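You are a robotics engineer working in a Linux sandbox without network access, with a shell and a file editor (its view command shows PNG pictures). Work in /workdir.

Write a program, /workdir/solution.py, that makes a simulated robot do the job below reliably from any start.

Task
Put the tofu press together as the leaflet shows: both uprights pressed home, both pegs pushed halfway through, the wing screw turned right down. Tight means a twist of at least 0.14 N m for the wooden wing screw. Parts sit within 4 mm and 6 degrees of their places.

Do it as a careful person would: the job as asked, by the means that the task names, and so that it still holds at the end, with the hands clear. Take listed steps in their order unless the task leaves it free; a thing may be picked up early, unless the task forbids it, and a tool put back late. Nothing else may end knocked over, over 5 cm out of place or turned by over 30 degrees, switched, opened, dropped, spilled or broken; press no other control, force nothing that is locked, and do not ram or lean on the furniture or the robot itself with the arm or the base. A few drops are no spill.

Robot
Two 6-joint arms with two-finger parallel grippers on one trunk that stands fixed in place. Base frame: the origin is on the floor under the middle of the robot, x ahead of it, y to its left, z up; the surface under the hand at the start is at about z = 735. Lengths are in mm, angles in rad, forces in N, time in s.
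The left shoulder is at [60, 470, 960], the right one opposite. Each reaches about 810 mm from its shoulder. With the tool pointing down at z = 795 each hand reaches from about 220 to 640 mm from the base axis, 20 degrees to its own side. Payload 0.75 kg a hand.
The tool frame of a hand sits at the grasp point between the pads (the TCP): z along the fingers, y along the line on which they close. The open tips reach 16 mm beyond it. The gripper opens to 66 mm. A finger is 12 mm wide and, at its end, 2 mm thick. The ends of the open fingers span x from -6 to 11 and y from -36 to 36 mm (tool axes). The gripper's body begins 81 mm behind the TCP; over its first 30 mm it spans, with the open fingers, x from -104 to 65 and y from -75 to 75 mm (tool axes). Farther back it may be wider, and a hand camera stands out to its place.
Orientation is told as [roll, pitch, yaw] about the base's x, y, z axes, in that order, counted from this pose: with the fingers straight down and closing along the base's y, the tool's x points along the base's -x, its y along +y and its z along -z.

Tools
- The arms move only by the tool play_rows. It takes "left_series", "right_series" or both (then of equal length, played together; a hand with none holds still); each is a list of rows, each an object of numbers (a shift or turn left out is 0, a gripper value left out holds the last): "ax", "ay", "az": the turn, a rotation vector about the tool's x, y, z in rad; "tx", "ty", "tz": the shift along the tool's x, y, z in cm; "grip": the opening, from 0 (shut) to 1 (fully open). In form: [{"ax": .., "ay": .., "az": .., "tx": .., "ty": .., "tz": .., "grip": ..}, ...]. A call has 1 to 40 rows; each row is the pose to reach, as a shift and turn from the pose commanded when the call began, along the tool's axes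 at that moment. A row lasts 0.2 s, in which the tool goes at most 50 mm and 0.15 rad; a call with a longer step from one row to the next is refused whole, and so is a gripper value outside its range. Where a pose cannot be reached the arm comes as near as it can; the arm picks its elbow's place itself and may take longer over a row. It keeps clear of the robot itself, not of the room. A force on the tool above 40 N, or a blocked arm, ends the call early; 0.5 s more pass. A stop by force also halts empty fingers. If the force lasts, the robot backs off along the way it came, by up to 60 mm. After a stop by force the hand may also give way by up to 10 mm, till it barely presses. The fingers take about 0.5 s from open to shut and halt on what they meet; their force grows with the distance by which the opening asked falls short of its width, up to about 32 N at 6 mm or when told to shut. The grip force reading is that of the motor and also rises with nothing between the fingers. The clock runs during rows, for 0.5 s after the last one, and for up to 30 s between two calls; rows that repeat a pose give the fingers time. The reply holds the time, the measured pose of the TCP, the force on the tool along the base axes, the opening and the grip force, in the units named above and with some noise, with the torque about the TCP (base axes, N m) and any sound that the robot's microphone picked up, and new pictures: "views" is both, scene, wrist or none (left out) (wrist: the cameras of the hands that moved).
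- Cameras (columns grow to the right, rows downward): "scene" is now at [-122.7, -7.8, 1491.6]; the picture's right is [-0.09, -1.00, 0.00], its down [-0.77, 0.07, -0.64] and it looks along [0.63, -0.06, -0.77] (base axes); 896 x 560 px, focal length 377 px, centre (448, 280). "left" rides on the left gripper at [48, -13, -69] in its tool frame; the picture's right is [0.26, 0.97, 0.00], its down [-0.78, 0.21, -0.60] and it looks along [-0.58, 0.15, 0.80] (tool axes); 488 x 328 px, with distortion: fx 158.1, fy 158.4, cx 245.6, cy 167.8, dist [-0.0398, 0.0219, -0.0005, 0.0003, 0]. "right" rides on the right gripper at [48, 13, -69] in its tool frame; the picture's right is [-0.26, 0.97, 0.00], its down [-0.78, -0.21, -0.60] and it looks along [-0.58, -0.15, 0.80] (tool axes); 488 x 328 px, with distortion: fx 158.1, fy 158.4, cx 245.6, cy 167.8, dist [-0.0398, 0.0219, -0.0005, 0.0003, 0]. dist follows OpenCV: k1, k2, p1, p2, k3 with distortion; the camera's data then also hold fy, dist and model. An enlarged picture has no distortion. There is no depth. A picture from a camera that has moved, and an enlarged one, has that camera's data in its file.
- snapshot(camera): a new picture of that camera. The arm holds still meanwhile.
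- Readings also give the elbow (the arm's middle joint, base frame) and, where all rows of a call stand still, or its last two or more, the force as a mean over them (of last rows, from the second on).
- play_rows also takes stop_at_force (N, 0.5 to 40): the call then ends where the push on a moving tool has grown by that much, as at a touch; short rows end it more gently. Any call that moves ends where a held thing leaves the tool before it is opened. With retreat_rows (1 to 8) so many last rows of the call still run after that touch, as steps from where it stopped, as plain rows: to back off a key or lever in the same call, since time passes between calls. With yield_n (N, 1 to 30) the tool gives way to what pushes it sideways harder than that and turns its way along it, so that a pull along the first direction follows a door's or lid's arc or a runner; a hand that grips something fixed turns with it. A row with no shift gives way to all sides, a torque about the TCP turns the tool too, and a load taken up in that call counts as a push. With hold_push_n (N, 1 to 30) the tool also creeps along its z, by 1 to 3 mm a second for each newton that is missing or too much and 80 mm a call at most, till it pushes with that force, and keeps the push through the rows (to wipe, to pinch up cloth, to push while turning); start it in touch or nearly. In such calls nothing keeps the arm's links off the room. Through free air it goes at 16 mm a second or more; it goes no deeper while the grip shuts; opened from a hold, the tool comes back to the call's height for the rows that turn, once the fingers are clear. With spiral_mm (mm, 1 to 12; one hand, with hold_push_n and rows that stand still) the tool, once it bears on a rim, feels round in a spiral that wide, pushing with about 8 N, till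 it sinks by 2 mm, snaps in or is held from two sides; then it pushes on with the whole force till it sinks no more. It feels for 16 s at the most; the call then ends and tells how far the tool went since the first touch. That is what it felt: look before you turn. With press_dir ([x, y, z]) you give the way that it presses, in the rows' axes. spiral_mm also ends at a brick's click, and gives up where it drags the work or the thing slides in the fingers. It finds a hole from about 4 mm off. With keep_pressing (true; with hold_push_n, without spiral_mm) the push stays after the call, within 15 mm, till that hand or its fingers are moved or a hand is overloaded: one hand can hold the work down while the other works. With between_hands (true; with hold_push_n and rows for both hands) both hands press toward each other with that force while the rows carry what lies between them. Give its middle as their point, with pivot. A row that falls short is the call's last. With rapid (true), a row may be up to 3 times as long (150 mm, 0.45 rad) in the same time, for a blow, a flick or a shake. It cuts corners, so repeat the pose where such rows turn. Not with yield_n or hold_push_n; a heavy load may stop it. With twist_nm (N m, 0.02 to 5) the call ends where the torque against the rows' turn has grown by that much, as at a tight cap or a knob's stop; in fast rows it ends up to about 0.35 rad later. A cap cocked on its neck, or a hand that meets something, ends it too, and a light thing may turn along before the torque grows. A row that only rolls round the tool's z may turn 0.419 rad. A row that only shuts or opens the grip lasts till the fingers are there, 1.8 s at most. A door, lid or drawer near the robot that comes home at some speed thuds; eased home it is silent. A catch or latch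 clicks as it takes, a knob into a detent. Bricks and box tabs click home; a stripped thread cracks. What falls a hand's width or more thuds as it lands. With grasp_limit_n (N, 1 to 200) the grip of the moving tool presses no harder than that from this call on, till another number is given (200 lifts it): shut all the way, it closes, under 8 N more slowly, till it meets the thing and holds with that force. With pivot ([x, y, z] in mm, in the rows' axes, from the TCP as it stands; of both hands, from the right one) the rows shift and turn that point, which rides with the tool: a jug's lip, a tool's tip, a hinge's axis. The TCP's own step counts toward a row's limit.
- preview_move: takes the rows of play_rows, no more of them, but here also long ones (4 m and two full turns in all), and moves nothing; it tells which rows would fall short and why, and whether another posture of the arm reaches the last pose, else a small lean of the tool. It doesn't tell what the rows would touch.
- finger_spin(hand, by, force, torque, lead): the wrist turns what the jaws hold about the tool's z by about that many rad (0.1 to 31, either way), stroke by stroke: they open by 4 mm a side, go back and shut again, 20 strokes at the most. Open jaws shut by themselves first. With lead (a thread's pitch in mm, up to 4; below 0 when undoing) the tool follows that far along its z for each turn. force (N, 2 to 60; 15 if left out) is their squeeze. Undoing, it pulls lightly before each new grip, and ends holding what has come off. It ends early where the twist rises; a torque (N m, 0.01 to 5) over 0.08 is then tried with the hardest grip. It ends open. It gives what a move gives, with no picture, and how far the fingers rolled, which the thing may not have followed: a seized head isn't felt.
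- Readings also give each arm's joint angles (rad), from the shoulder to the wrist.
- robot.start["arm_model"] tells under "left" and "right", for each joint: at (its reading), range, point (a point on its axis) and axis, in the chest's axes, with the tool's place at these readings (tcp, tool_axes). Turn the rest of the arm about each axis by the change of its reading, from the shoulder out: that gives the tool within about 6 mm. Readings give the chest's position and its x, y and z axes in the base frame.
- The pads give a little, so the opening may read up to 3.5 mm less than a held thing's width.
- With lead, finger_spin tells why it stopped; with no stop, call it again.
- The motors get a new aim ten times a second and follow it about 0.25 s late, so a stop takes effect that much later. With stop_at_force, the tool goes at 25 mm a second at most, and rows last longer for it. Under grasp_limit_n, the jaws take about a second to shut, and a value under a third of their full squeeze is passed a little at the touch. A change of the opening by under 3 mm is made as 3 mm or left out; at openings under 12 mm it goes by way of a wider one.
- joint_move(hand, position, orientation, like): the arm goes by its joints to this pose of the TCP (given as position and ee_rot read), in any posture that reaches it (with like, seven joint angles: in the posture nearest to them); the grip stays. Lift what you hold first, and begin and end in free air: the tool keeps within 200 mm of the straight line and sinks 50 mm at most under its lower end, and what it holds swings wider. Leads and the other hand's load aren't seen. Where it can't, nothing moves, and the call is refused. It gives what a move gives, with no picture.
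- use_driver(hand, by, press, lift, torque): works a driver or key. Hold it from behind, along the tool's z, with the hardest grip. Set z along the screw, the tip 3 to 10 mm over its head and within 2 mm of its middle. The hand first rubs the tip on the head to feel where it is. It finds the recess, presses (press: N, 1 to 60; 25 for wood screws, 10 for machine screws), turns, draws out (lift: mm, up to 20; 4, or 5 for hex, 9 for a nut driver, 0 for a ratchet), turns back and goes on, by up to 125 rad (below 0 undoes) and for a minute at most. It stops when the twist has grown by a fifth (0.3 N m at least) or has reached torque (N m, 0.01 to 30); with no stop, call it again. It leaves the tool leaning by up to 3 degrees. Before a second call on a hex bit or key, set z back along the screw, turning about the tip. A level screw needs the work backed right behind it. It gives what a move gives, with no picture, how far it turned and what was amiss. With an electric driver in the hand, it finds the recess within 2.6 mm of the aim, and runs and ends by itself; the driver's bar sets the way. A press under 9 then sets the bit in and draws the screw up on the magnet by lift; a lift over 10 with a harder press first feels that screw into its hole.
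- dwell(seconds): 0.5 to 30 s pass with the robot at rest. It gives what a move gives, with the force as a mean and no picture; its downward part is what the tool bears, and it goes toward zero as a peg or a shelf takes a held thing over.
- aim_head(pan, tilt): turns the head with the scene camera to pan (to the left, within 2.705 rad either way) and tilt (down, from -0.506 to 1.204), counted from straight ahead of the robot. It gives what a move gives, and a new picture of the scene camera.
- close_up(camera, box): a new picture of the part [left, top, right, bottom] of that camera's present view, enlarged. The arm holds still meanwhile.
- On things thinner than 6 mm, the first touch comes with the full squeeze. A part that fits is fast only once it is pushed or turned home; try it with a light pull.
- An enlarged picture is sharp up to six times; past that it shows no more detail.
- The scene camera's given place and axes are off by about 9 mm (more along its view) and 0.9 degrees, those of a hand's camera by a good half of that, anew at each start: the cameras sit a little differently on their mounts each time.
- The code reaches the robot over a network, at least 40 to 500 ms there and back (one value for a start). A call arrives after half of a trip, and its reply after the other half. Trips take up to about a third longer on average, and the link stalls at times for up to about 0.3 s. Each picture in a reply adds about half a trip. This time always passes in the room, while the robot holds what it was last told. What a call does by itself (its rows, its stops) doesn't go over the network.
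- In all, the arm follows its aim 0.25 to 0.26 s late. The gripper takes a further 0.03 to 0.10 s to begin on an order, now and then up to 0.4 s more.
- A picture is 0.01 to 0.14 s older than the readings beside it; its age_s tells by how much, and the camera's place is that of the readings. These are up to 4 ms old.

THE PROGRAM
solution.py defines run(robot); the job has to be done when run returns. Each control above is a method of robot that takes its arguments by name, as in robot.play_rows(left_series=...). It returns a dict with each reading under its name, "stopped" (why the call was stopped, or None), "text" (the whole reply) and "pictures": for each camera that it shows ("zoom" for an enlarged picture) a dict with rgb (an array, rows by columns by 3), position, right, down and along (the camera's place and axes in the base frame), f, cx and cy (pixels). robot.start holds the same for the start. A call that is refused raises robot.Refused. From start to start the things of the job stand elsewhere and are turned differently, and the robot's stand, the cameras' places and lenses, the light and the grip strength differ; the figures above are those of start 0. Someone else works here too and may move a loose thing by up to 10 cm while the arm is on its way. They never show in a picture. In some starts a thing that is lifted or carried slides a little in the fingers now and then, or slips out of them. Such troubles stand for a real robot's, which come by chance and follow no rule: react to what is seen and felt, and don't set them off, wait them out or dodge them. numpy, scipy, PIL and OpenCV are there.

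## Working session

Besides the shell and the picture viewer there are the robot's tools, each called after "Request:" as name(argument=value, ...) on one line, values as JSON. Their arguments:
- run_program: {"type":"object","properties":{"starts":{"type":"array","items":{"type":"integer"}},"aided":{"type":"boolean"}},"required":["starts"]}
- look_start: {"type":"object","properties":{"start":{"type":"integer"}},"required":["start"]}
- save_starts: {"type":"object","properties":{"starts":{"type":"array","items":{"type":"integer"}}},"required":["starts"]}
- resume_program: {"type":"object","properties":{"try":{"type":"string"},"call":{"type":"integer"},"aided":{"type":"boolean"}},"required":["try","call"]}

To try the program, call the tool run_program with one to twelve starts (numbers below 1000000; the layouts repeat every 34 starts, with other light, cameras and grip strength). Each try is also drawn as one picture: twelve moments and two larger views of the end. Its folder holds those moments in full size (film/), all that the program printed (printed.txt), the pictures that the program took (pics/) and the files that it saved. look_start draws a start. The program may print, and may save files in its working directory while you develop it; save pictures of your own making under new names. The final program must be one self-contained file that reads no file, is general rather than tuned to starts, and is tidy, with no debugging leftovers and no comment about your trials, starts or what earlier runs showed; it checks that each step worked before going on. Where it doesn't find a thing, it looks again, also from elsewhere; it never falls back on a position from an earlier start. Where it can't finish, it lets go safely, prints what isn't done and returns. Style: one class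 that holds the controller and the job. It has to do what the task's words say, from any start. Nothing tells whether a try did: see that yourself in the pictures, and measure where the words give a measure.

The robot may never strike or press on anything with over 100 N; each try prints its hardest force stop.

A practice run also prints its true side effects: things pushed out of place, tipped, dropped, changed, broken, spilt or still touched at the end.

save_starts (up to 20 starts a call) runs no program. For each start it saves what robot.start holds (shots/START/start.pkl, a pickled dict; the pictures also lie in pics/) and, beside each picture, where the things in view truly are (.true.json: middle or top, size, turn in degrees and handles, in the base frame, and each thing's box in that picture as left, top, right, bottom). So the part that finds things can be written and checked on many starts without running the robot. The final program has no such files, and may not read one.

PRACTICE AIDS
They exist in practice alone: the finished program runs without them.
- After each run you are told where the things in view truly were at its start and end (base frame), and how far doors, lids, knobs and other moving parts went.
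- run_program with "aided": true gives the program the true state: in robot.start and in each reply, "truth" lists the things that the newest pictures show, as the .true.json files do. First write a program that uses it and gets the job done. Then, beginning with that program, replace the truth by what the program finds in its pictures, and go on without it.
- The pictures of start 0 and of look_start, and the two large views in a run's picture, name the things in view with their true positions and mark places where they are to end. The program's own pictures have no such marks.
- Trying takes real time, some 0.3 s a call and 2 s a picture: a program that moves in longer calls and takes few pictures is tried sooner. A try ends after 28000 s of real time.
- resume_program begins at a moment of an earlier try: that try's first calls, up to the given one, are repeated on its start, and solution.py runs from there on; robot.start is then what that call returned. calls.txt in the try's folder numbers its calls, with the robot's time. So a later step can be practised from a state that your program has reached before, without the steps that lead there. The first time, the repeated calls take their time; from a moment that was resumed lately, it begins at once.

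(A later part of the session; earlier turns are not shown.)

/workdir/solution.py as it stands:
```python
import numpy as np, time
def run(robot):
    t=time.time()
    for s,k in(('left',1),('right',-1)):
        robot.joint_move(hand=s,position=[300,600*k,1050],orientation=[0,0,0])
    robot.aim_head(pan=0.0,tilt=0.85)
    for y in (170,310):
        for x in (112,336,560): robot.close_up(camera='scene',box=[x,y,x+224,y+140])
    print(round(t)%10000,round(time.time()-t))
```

```bash
cd /workdir; cat tab.txt | cut -c1-260 | head -40; cat dev.py; ls runs/021_start18; tail -5 runs/021_start18/calls.txt | cut -c1-200
```

```text
long mould side
   0 [625.0, 220.0, 780.0] -90.0 0 [170.0, 10.0, 66.0] [747.0, 813.0] {}
   0 [570.0, 220.0, 780.0] -90.0 0 [170.0, 10.0, 66.0] [747.0, 813.0] {}
   1 [625.0, 320.0, 780.0] -90.0 0 [170.0, 10.0, 66.0] [747.0, 813.0] {}
   1 [570.0, 320.0, 780.0] -90.0 0 [170.0, 10.0, 66.0] [747.0, 813.0] {}
   2 [575.0, 270.0, 780.0] -90.0 0 [170.0, 10.0, 66.0] [747.0, 813.0] {}
   2 [520.0, 270.0, 780.0] -90.0 0 [170.0, 10.0, 66.0] [747.0, 813.0] {}
   3 [625.0, 220.0, 780.0] -90.0 0 [170.0, 10.0, 66.0] [747.0, 813.0] {}
   3 [570.0, 220.0, 780.0] -90.0 0 [170.0, 10.0, 66.0] [747.0, 813.0] {}
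   4 [575.0, 270.0, 780.0] -90.0 0 [170.0, 10.0, 66.0] [747.0, 813.0] {}
   4 [520.0, 270.0, 780.0] -90.0 0 [170.0, 10.0, 66.0] [747.0, 813.0] {}
   5 [575.0, 270.0, 780.0] -90.0 0 [170.0, 10.0, 66.0] [747.0, 813.0] {}
   5 [520.0, 270.0, 780.0] -90.0 0 [170.0, 10.0, 66.0] [747.0, 813.0] {}
   6 [575.0, 270.0, 780.0] -90.0 0 [170.0, 10.0, 66.0] [747.0, 813.0] {}
   6 [520.0, 270.0, 780.0] -90.0 0 [170.0, 10.0, 66.0] [747.0, 813.0] {}
   7 [675.0, 270.0, 780.0] -90.0 0 [170.0, 10.0, 66.0] [747.0, 813.0] {}
   7 [620.0, 270.0, 780.0] -90.0 0 [170.0, 10.0, 66.0] [747.0, 813.0] {}
   8 [575.0, 270.0, 780.0] -90.0 0 [170.0, 10.0, 66.0] [747.0, 813.0] {}
   8 [520.0, 270.0, 780.0] -90.0 0 [170.0, 10.0, 66.0] [747.0, 813.0] {}
   9 [575.0, 270.0, 780.0] -90.0 0 [170.0, 10.0, 66.0] [747.0, 813.0] {}
   9 [520.0, 270.0, 780.0] -90.0 0 [170.0, 10.0, 66.0] [747.0, 813.0] {}
   10 [675.0, 220.0, 780.0] -90.0 0 [170.0, 10.0, 66.0] [747.0, 813.0] {}
   10 [620.0, 220.0, 780.0] -90.0 0 [170.0, 10.0, 66.0] [747.0, 813.0] {}
   11 [625.0, 270.0, 780.0] -90.0 0 [170.0, 10.0, 66.0] [747.0, 813.0] {}
   11 [570.0, 270.0, 780.0] -90.0 0 [170.0, 10.0, 66.0] [747.0, 813.0] {}
   12 [675.0, 320.0, 780.0] -90.0 0 [170.0, 10.0, 66.0] [747.0, 813.0] {}
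   12 [620.0, 320.0, 780.0] -90.0 0 [170.0, 10.0, 66.0] [747.0, 813.0] {}
   13 [625.0, 220.0, 780.0] -90.0 0 [170.0, 10.0, 66.0] [747.0, 813.0] {}
   13 [570.0, 220.0, 780.0] -90.0 0 [170.0, 10.0, 66.0] [747.0, 813.0] {}
   14 [625.0, 220.0, 780.0] -90.0 0 [170.0, 10.0, 66.0] [747.0, 813.0] {}
   14 [570.0, 220.0, 780.0] -90.0 0 [170.0, 10.0, 66.0] [747.0, 813.0] {}
   15 [525.0, 270.0, 780.0] -90.0 0 [170.0, 10.0, 66.0] [747.0, 813.0] {}
   15 [470.0, 270.0, 780.0] -90.0 0 [170.0, 10.0, 66.0] [747.0, 813.0] {}
   16 [575.0, 320.0, 780.0] -90.0 0 [170.0, 10.0, 66.0] [747.0, 813.0] {}
   16 [520.0, 320.0, 780.0] -90.0 0 [170.0, 10.0, 66.0] [747.0, 813.0] {}
   17 [575.0, 270.0, 780.0] -90.0 0 [170.0, 10.0, 66.0] [747.0, 813.0] {}
   17 [520.0, 270.0, 780.0] -90.0 0 [170.0, 10.0, 66.0] [747.0, 813.0] {}
   18 [575.0, 270.0, 780.0] -90.0 0 [170.0, 10.0, 66.0] [747.0, 813.0] {}
   18 [520.0, 270.0, 780.0] -90.0 0 [170.0, 10.0, 66.0] [747.0, 813.0] {}
   19 [575.0, 320.0, 780.0] -90.0 0 [170.0, 10.0, 66.0] [747.0, 813.0] {}
import glob,pickle,json,sys,time
_src=''.join(open(f).read() for f in sorted(glob.glob('/workdir/src/[a-m]_*.py')));open('/tmp/all.py','w').write(_src)
exec(compile(_src,'/tmp/all.py','exec'))
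np.set_printoptions(precision=2,suppress=True,linewidth=170)
def draw(view,things,blockers=None,scale=1,res=None):
    im=cv2.resize(view.rgb[...,::-1].copy(),None,fx=scale,fy=scale,interpolation=cv2.INTER_CUBIC)
    S=solids_of(blockers if blockers is not None else things)
    for t in things:
        if view.eye.name not in getattr(t,'seen_by',(view.eye.name,)): continue
        g=visible_edges(view,t,S)
        if not len(g.pixels): continue
        find_edges(g,1.5)
        for p,o,s,sc,w in zip(g.pixels,g.offset,g.strength,g.scale,g.weight):
            c=(0,255,0) if s>0 and abs(o)<max(1,.5*sc) else (0,0,255) if s>0 else (255,0,255)
            if w<.3: c=(255,255,0)
            cv2.circle(im,tuple(np.round(((p+.5)*scale-.5)*16).astype(int)),16,c,-1,cv2.LINE_AA,4)
    return im
def tile(ims,cols,out='/workdir/m.png'):
    w=max(i.shape[1] for i in ims);h=max(i.shape[0] for i in ims)
    M=np.zeros((h*((len(ims)+cols-1)//cols),w*cols,3),np.uint8)
    for k,i in enumerate(ims): M[(k//cols)*h:(k//cols)*h+i.shape[0],(k%cols)*w:(k%cols)*w+i.shape[1]]=i
    cv2.imwrite(out,M)
def ortho(view,O,U,V,ur,vr,s=5,grid=10):
    u=np.arange(ur[0],ur[1],1/s);v=np.arange(vr[0],vr[1],1/s)
    P=np.array(O)+u[None,:,None]*np.array(U)+v[:,None,None]*np.array(V)
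    px=project(view,P)[0].astype(np.float32)
    im=cv2.remap(view.rgb[...,::-1].copy(),px,None,cv2.INTER_CUBIC);ov=im.copy()
    for a in range(int(np.ceil(ur[0]/grid))*grid,int(ur[1]),grid):
        x=int(round((a-ur[0])*s));cv2.line(ov,(x,0),(x,len(v)),(255,255,255));cv2.putText(im,str(a),(x-8,10),0,.33,(0,255,255))
    for a in range(int(np.ceil(vr[0]/grid))*grid,int(vr[1]),grid):
        y=int(round((a-vr[0])*s));cv2.line(ov,(0,y),(len(u),y),(255,255,255));cv2.putText(im,str(a),(0,y+3),0,.33,(0,255,255))
    return cv2.addWeighted(im,.75,ov,.25,0)
calls.txt
ck_854.pkl
ck_867.pkl
ck_883.pkl
film
film.png
looks
pics
printed.txt
solution.py
896 1835.0 s play_rows
897 1836.7 s play_rows
898 1838.4 s play_rows
899 1839.9 s play_rows
900 1841.5 s play_rows
```

```bash
cd /workdir; for r in 018 019 020 021; do echo "== $r"; awk '/^def run\(robot/{f=1} f' runs/${r}_start18/solution.py | cut -c1-260; done; grep -v look runs/020_start18/printed.txt | cut -c1-150 | head -50; awk '/^def run\(robot/{f=1} f' runs/016_start18/solution.py | cut -c1-260
```

```text
== 018
def run(robot):
    c=begin(robot,'017_start18/ck_617.pkl');c.log2=[]
    c.push_through(c.steps[10]);c.rep(c.steps[10]);c.save('peg')
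    for st in c.steps[11:]:
        print('##',st.name);c.sounds=[]
        try: arm=c.fetch(st)
        except Trouble as t:
            print(t)
            for a in c.arms: c.withdraw(a)
            arm=c.fetch(st)
        c.save('fetched');c.put(arm,st);c.rep(st);c.save('put')
== 019
def run(robot):
    c=begin(robot,'018_start18/ck_676.pkl');st=c.steps[11];arm=c.arms[1];part=arm.held;c.log2=[]
    def rep():
        c.rep(st);w=world(part);print('   heading',np.arctan2(w[1,0],w[0,0])/DEG,arm.force,arm.torque,c.base.local[:3,3],c.robot.n)
    rep();p=c.plan_stroke(st,arm,inverse(part.local)[None],np.array([35.]),2.6);print(p.angle,p.merit)
    c.stroke(arm,st,p.angle);rep();c.look_at([arm],part,st);rep()
    c.let_go(arm);c.look_at([arm],part,st);rep();c.save('released')
    line=np.array([c.wing_tip(st,-.5)+22*Z]+[c.wing_tip(st,a) for a in np.arange(8)*np.pi/4])
    arm,tool_at=c.reach_for(part,st,line,-Z,3.0);print('tilt',np.arccos(-tool_at(line[0])[2,2])/DEG)
    c.settle(arm,tool_at(c.wing_tip(st,-.5)+22*Z),1.5,tries=2);c.slide(arm,tool_at(c.wing_tip(st,-.5)))
    for k in range(3):
        c.spin(arm,tool_at,st,2*np.pi);rep();c.look([arm],[part],c.outline(part));rep();c.save()
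    pickle.dump(c.log2,open('log2.pkl','wb'))
== 020
def run(robot):
    c=begin(robot,'019_start18/ck_685.pkl');st=c.steps[11];part=st.part;c.log2=[]
    def rep(arm):
        w=world(part);b=c.base.local;m=c.misfit(part,st);print(f'   {c.robot.n} out {m.out:.1f} aside {m.aside:.1f} askew {m.askew/DEG:.1f} heading {np.arctan2(w[1,0],w[0,0])/DEG:.0f} base',b[:2,3],f'{np.arctan2(b[1,0],b[0,0])/DEG:.1f}',arm.force,arm.torque,f'
    for k in range(24):
        out=c.misfit(part,st).out
        if out<3.2: break
        p=c.take_wing(st,min(2.9,(out-2)/c.PITCH*6.28));arm=p.arm;print(k,arm.side,f'w{part.width} angle {p.angle/DEG:.0f} tilt {np.arccos(-arm.tool.local[2,2])/DEG:.0f}');rep(arm)
        try: c.stroke(arm,st,p.angle,twist_nm=0.25)
        except Trouble as t: print(t)
        rep(arm);c.let_go(arm)
    c.save()
    pickle.dump(c.log2,open('log2.pkl','wb'))
== 021
def run(robot):
    c=begin(robot,'020_start18/ck_847.pkl');st=c.steps[11];part=st.part;c.log2=[]
    def rep(arm):
        w=world(part);b=c.base.local;m=c.misfit(part,st);print(f'   {c.robot.n} out {m.out:.1f} heading {np.arctan2(w[1,0],w[0,0])/DEG:.1f} base',b[:2,3],f'{np.arctan2(b[1,0],b[0,0])/DEG:.1f} beam {world(c.steps[8].part)[2,3]:.1f}',arm.force,arm.torque,f'tz {a
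    def see(arm):
        c.base.doubt=c.base.doubt+sliding(1.5,4);c.look_at([arm],part,st);rep(arm)
    for k in range(6):
        p=c.take_wing(st,1.6);arm=p.arm;print(k,arm.side,f'w{part.width} angle {p.angle/DEG:.0f} tilt {np.arccos(-arm.tool.local[2,2])/DEG:.0f}');rep(arm);c.save()
        try: c.stroke(arm,st,p.angle,twist_nm=0.25)
        except Trouble as t: print(t);rep(arm);see(arm);break
        rep(arm);see(arm)
        if abs(c.base.local[1,0])>.03: break
        c.let_go(arm)
    c.let_go(arm);p=c.take_wing(st,1.6);arm=p.arm;print(f'w{part.width}');rep(arm);c.save()
    for k in range(7):
        c.stroke(arm,st,5*DEG);rep(arm);see(arm)
    pickle.dump(c.log2,open('log2.pkl','wb'))
0 right w15.0 angle 83 tilt 39
   691 out 19.8 aside 0.3 askew 1.1 heading -22 base [490.2  -34.93] 0.1 [-0.5 -0.8  0.8] [ 0.16 -0.05 -0.04] tz 0.04 gap 12.9
   692 out 18.7 aside 0.9 askew 0.1 heading -105 base [490.2  -34.93] 0.1 [ -7.2 -11.3   1.2] [0.12 0.18 0.11] tz -0.04 gap 12.9
1 right w54.0 angle 92 tilt 40
   705 out 18.7 aside 1.4 askew 0.8 heading -105 base [490.03 -35.1 ] 0.1 [-2.6 -1.9 -0.2] [ 0.29 -0.07 -0.08] tz 0.07 gap 52.9
   706 out 17.2 aside 0.6 askew 0.1 heading 163 base [490.03 -35.1 ] 0.1 [-11.9 -16.8  -0.1] [ 0.14 -0.18  0.21] tz -0.04 gap 52.9
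2 right w15.0 angle 83 tilt 40
   718 out 16.7 aside 0.7 askew 0.8 heading 163 base [490.11 -35.06] -0.0 [-6.7 -5.1 -0.5] [ 0.21 -0.14 -0.17] tz 0.09 gap 12.9
   719 out 15.8 aside 0.7 askew 0.3 heading 80 base [490.11 -35.06] -0.0 [ -8.8 -13.8  -0.2] [ 0.14 -0.16  0.21] tz -0.06 gap 12.9
3 right w54.0 angle 92 tilt 41
   732 out 15.9 aside 0.3 askew 1.1 heading 81 base [489.97 -35.14] 0.1 [ 2.4  0.8 -0.4] [-0.18  0.14  0.16] tz -0.05 gap 52.9
   733 out 14.5 aside 0.9 askew 0.4 heading -12 base [489.97 -35.14] 0.1 [ -9.2 -15.   -0.2] [0.32 0.03 0.22] tz 0.03 gap 52.9
4 right w15.0 angle 92 tilt 40
   743 out 14.4 aside 0.7 askew 0.8 heading -12 base [490.11 -34.94] 0.0 [-6.7 -7.1 -0.9] [0.13 0.18 0.05] tz 0.09 gap 12.9
   744 out 13.0 aside 0.7 askew 0.4 heading -104 base [490.11 -34.94] 0.0 [ -9.8 -16.7   0.2] [ 0.09 -0.12  0.2 ] tz -0.08 gap 12.9
5 right w54.0 angle 92 tilt 41
   754 out 13.4 aside 0.6 askew 1.3 heading -104 base [490.11 -34.87] 0.1 [-9.3 -6.3  0.1] [ 0.24 -0.17 -0.16] tz 0.05 gap 52.9
   755 out 12.5 aside 0.4 askew 0.4 heading 165 base [490.11 -34.87] 0.1 [ -9.9 -16.3   0.3] [-0.01 -0.23  0.22] tz -0.14 gap 52.9
6 right w15.0 angle 92 tilt 40
   765 out 11.9 aside 0.3 askew 0.7 heading 165 base [490.16 -34.75] 0.1 [-4.7 -3.3 -0.4] [ 0.22 -0.17 -0.16] tz 0.06 gap 12.9
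   766 out 10.6 aside 0.5 askew 0.1 heading 73 base [490.16 -34.75] 0.1 [-10.6 -16.6   0.4] [ 0.1  -0.19  0.22] tz -0.07 gap 12.9
7 right w54.0 angle 83 tilt 41
   777 out 10.9 aside 0.6 askew 1.6 heading 73 base [489.42 -34.7 ] 0.1 [ 4.   2.  -1.1] [0.19 0.13 0.07] tz 0.07 gap 52.9
   778 out 9.7 aside 1.0 askew 0.7 heading -10 base [489.42 -34.7 ] 0.1 [ -8.5 -14.    0.9] [-0.04 -0.15  0.21] tz -0.17 gap 52.9
8 right w15.0 angle 92 tilt 40
   791 out 9.6 aside 1.4 askew 0.9 heading -10 base [489.72 -34.73] 0.0 [2.7 1.7 0.6] [ 0.2  -0.05 -0.07] tz 0.05 gap 12.9
   792 out 8.2 aside 0.3 askew 0.2 heading -102 base [489.72 -34.73] 0.0 [ -9.3 -15.1   0.6] [ 0.11 -0.14  0.26] tz -0.11 gap 12.9
9 right w54.0 angle 92 tilt 40
   804 out 8.7 aside 0.3 askew 0.9 heading -101 base [489.53 -34.82] -0.0 [10.2  7.9 -0.4] [-0.21  0.1   0.16] tz -0.09 gap 52.9
   805 out 7.2 aside 0.7 askew 0.5 heading 168 base [489.53 -34.82] -0.0 [ -8.1 -14.    0.2] [-0.05 -0.27  0.22] tz -0.16 gap 52.9
10 right w15.0 angle 92 tilt 40
   815 out 7.7 aside 1.6 askew 0.9 heading 167 base [489.81 -34.77] 0.0 [-0.6  0.2 -0.7] [ 0.07 -0.12 -0.17] tz 0.07 gap 12.9
   816 out 6.2 aside 0.4 askew 0.2 heading 75 base [489.81 -34.77] 0.0 [ -8.5 -15.5   0.4] [ 0.13 -0.17  0.18] tz -0.03 gap 12.9
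11 right w54.0 angle 92 tilt 41
   828 out 6.3 aside 1.0 askew 1.3 heading 75 base [489.59 -34.7 ] 0.1 [ 3.8  3.7 -0.3] [ 0.07  0.03 -0.08] tz 0.09 gap 52.9
   829 out 5.3 aside 0.8 askew 0.1 heading -17 base [489.59 -34.7 ] 0.1 [ -8.2 -15.5   0.3] [ 0.09 -0.22  0.2 ] tz -0.06 gap 52.9
12 right w15.0 angle 92 tilt 41
   842 out 4.1 aside 1.3 askew 0.6 heading -17 base [489.49 -34.64] 0.1 [6.  4.4 1.7] [-0.07  0.23  0.14] tz 0.02 gap 12.9
   843 out 2.9 aside 0.8 askew 0.1 heading -109 base [489.49 -34.64] 0.1 [-10.  -15.8   1. ] [ 0.1  -0.18  0.19] tz -0.05 gap 12.9
== checkpoint 847  t=1713.2 real=883
def run(robot):
    c=begin(robot,'015_start18/ck_361.pkl');st=c.steps[6];arm=c.arms[0];part=arm.held;c.log2=[]
    K=np.array([80,280,280,57,100,16])*1e3
    print(arm.q,arm.tool.local)
    q0=c.posture(arm,c.tool_for(part,st,2.0),arm.q);J=jacobian(arm,q0);sense=np.clip((c.posture(arm,c.tool_for(part,st,0.0),arm.q)-q0)/.002,-1,1);a0=q0-c.lag(arm,q0,sense)
    r=world(part)[:3,3]-arm.tool.local[:3,3]
    for F in (0,4,8,12,16,20,24,28):
        f=-F*Z;W=np.r_[f,np.cross(r,f)]
        c.play(arm,[a0+J.T@W/K]*4,4);print(F,c.robot.n,gap(c.tool_for(part,st,0),arm.tool.local)*U,arm.force,arm.torque,((arm.q-arm.aim)*1e3).round(),arm.opening)
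        if F==4: print(c.robot.last['text'])
    part.doubt=part.doubt+swinging(part,2,2);c.base.doubt=c.base.doubt+sliding(2);c.look_at([arm],part,st);c.rep(st)
    c.play(arm,[a0]*3,6);c.let_go(arm);c.look_at([arm],part,st);c.rep(st);c.save()
    pickle.dump(c.log2,open('log2.pkl','wb'))
```

```bash
cd /workdir; cat runs/016_start18/printed.txt | cut -c1-170 | head -120; sed -n 1,12p runs/021_start18/calls.txt
```

```text
[ 0.42  0.96  1.51  1.77  1.17 -2.49] [[ -0.01   1.    -0.02 490.26]
 [  0.15  -0.02  -0.99  79.83]
 [ -0.99  -0.01  -0.15 820.76]
 [  0.     0.     0.     1.  ]]
0 362 [ 0.85 -0.23  2.77 -0.19  0.3   0.14] [-3.3  2.   5.3] [0.2  0.09 0.  ] [-1.  5. 14. -2. -3.  7.] 31.0
4 363 [ 0.98 -0.31  2.67 -0.3   0.28  0.2 ] [-4.3  3.6  9.3] [0.24 0.11 0.06] [-1. -2. 10.  9.  4.  5.] 31.0
time_s: 684.3
left_position: [482.7, 81.8, 812.1]
left_ee_rot: [0.164, -1.381, -1.754]
left_wrist_force: [-4.3, 3.6, 9.3]
left_mean force: [-4.45, 2.87, 9.13]
left_wrist_torque: [0.24, 0.11, 0.06]
left_finger_gap: 31.0
left_grasp_force: 29.4
left_joint angles: [0.422, 0.958, 0.0, 1.506, 1.773, 1.171, -2.501]
left_elbow: [314.9, 354.8, 1084.0]
right_position: [299.1, -599.5, 1046.1]
right_ee_rot: [0.003, 0.011, -0.001]
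right_wrist_force: [0.3, 0.6, -0.6]
right_mean force: [-0.1, 0.44, 0.05]
right_wrist_torque: [-0.02, -0.01, 0.0]
right_finger_gap: 63.4
right_grasp_force: 0.0
right_joint angles: [-0.494, -0.278, 0.0, 1.913, -0.003, 1.52, -0.494]
right_elbow: [38.1, -458.0, 1264.9]
left joints allow a turn about the tool's z of: [0.524, -5.411]
chest position: [-0.1, 0.1, 960.1]
chest axes: [[1.0, 0.0, 0.0002], [0.0, 1.0, 0.0], [-0.0002, 0.0, 1.0]]
head pan, tilt: [0.002, 0.85]
8 364 [ 0.91 -0.43  2.53 -0.09  0.17 -0.05] [-5.7  3.5 12.8] [-0.08  0.15  0.1 ] [-1. -9.  3. 10.  9.  8.] 31.0
12 365 [ 1.11 -0.71  2.13 -0.21  0.17 -0.1 ] [-6.9  3.9 18.4] [0.25 0.07 0.19] [ -1. -14.  -4.  19.  18.   8.] 31.0
   SOUND 366 heard: snap
16 366 [ 1.1  -0.31  0.92 -0.11  0.06 -0.17] [ 0.5  0.9 18.9] [-0.16  0.01 -0.05] [ -2. -20.  -9.  25.  24.   5.] 31.0
20 367 [ 1.38 -0.76 -0.32  0.26 -0.1  -0.01] [-0.3  1.8 21. ] [-0.59  0.19 -0.03] [ -0. -28. -12.  33.  22.   3.] 31.0
24 368 [ 1.11 -0.18 -1.43  0.36 -0.2  -0.01] [-4.1  2.4 25.5] [-0.43  0.09  0.07] [ -1. -35. -14.  40.  28.  -1.] 31.0
28 369 [ 0.89  0.07 -5.66  0.83 -0.22  0.  ] [-0.5 -1.4 26.5] [-0.5   0.03 -0.03] [ -1. -36. -20.  45.  29.  -3.] 31.0
  look 371 base 0.97 0.3mm/0.0 | tool 0.4mm/0.0 | upright 6.9mm/1.1 0.94 (5.5s)
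  left upright: out 1.5 lag 1.6 aside 0.6 askew 0.5 at [489.81  72.72 823.02]
  look 378 base 0.94 0.2mm/0.0 | tool 0.8mm/0.2 | upright 1.2mm/0.3 0.91 (2.9s)
  left upright: out 1.5 lag 1.6 aside 0.7 askew 0.5 at [489.67  72.73 823.05]
== checkpoint 378  t=707.1 real=102
1 4.0 s joint_move
2 6.5 s joint_move
3 7.7 s aim_head
4 9.2 s close_up
5 9.5 s close_up
6 11.6 s close_up
7 14.6 s close_up
8 20.3 s close_up
9 32.8 s close_up
10 46.0 s close_up
11 48.1 s close_up
12 53.1 s close_up
```

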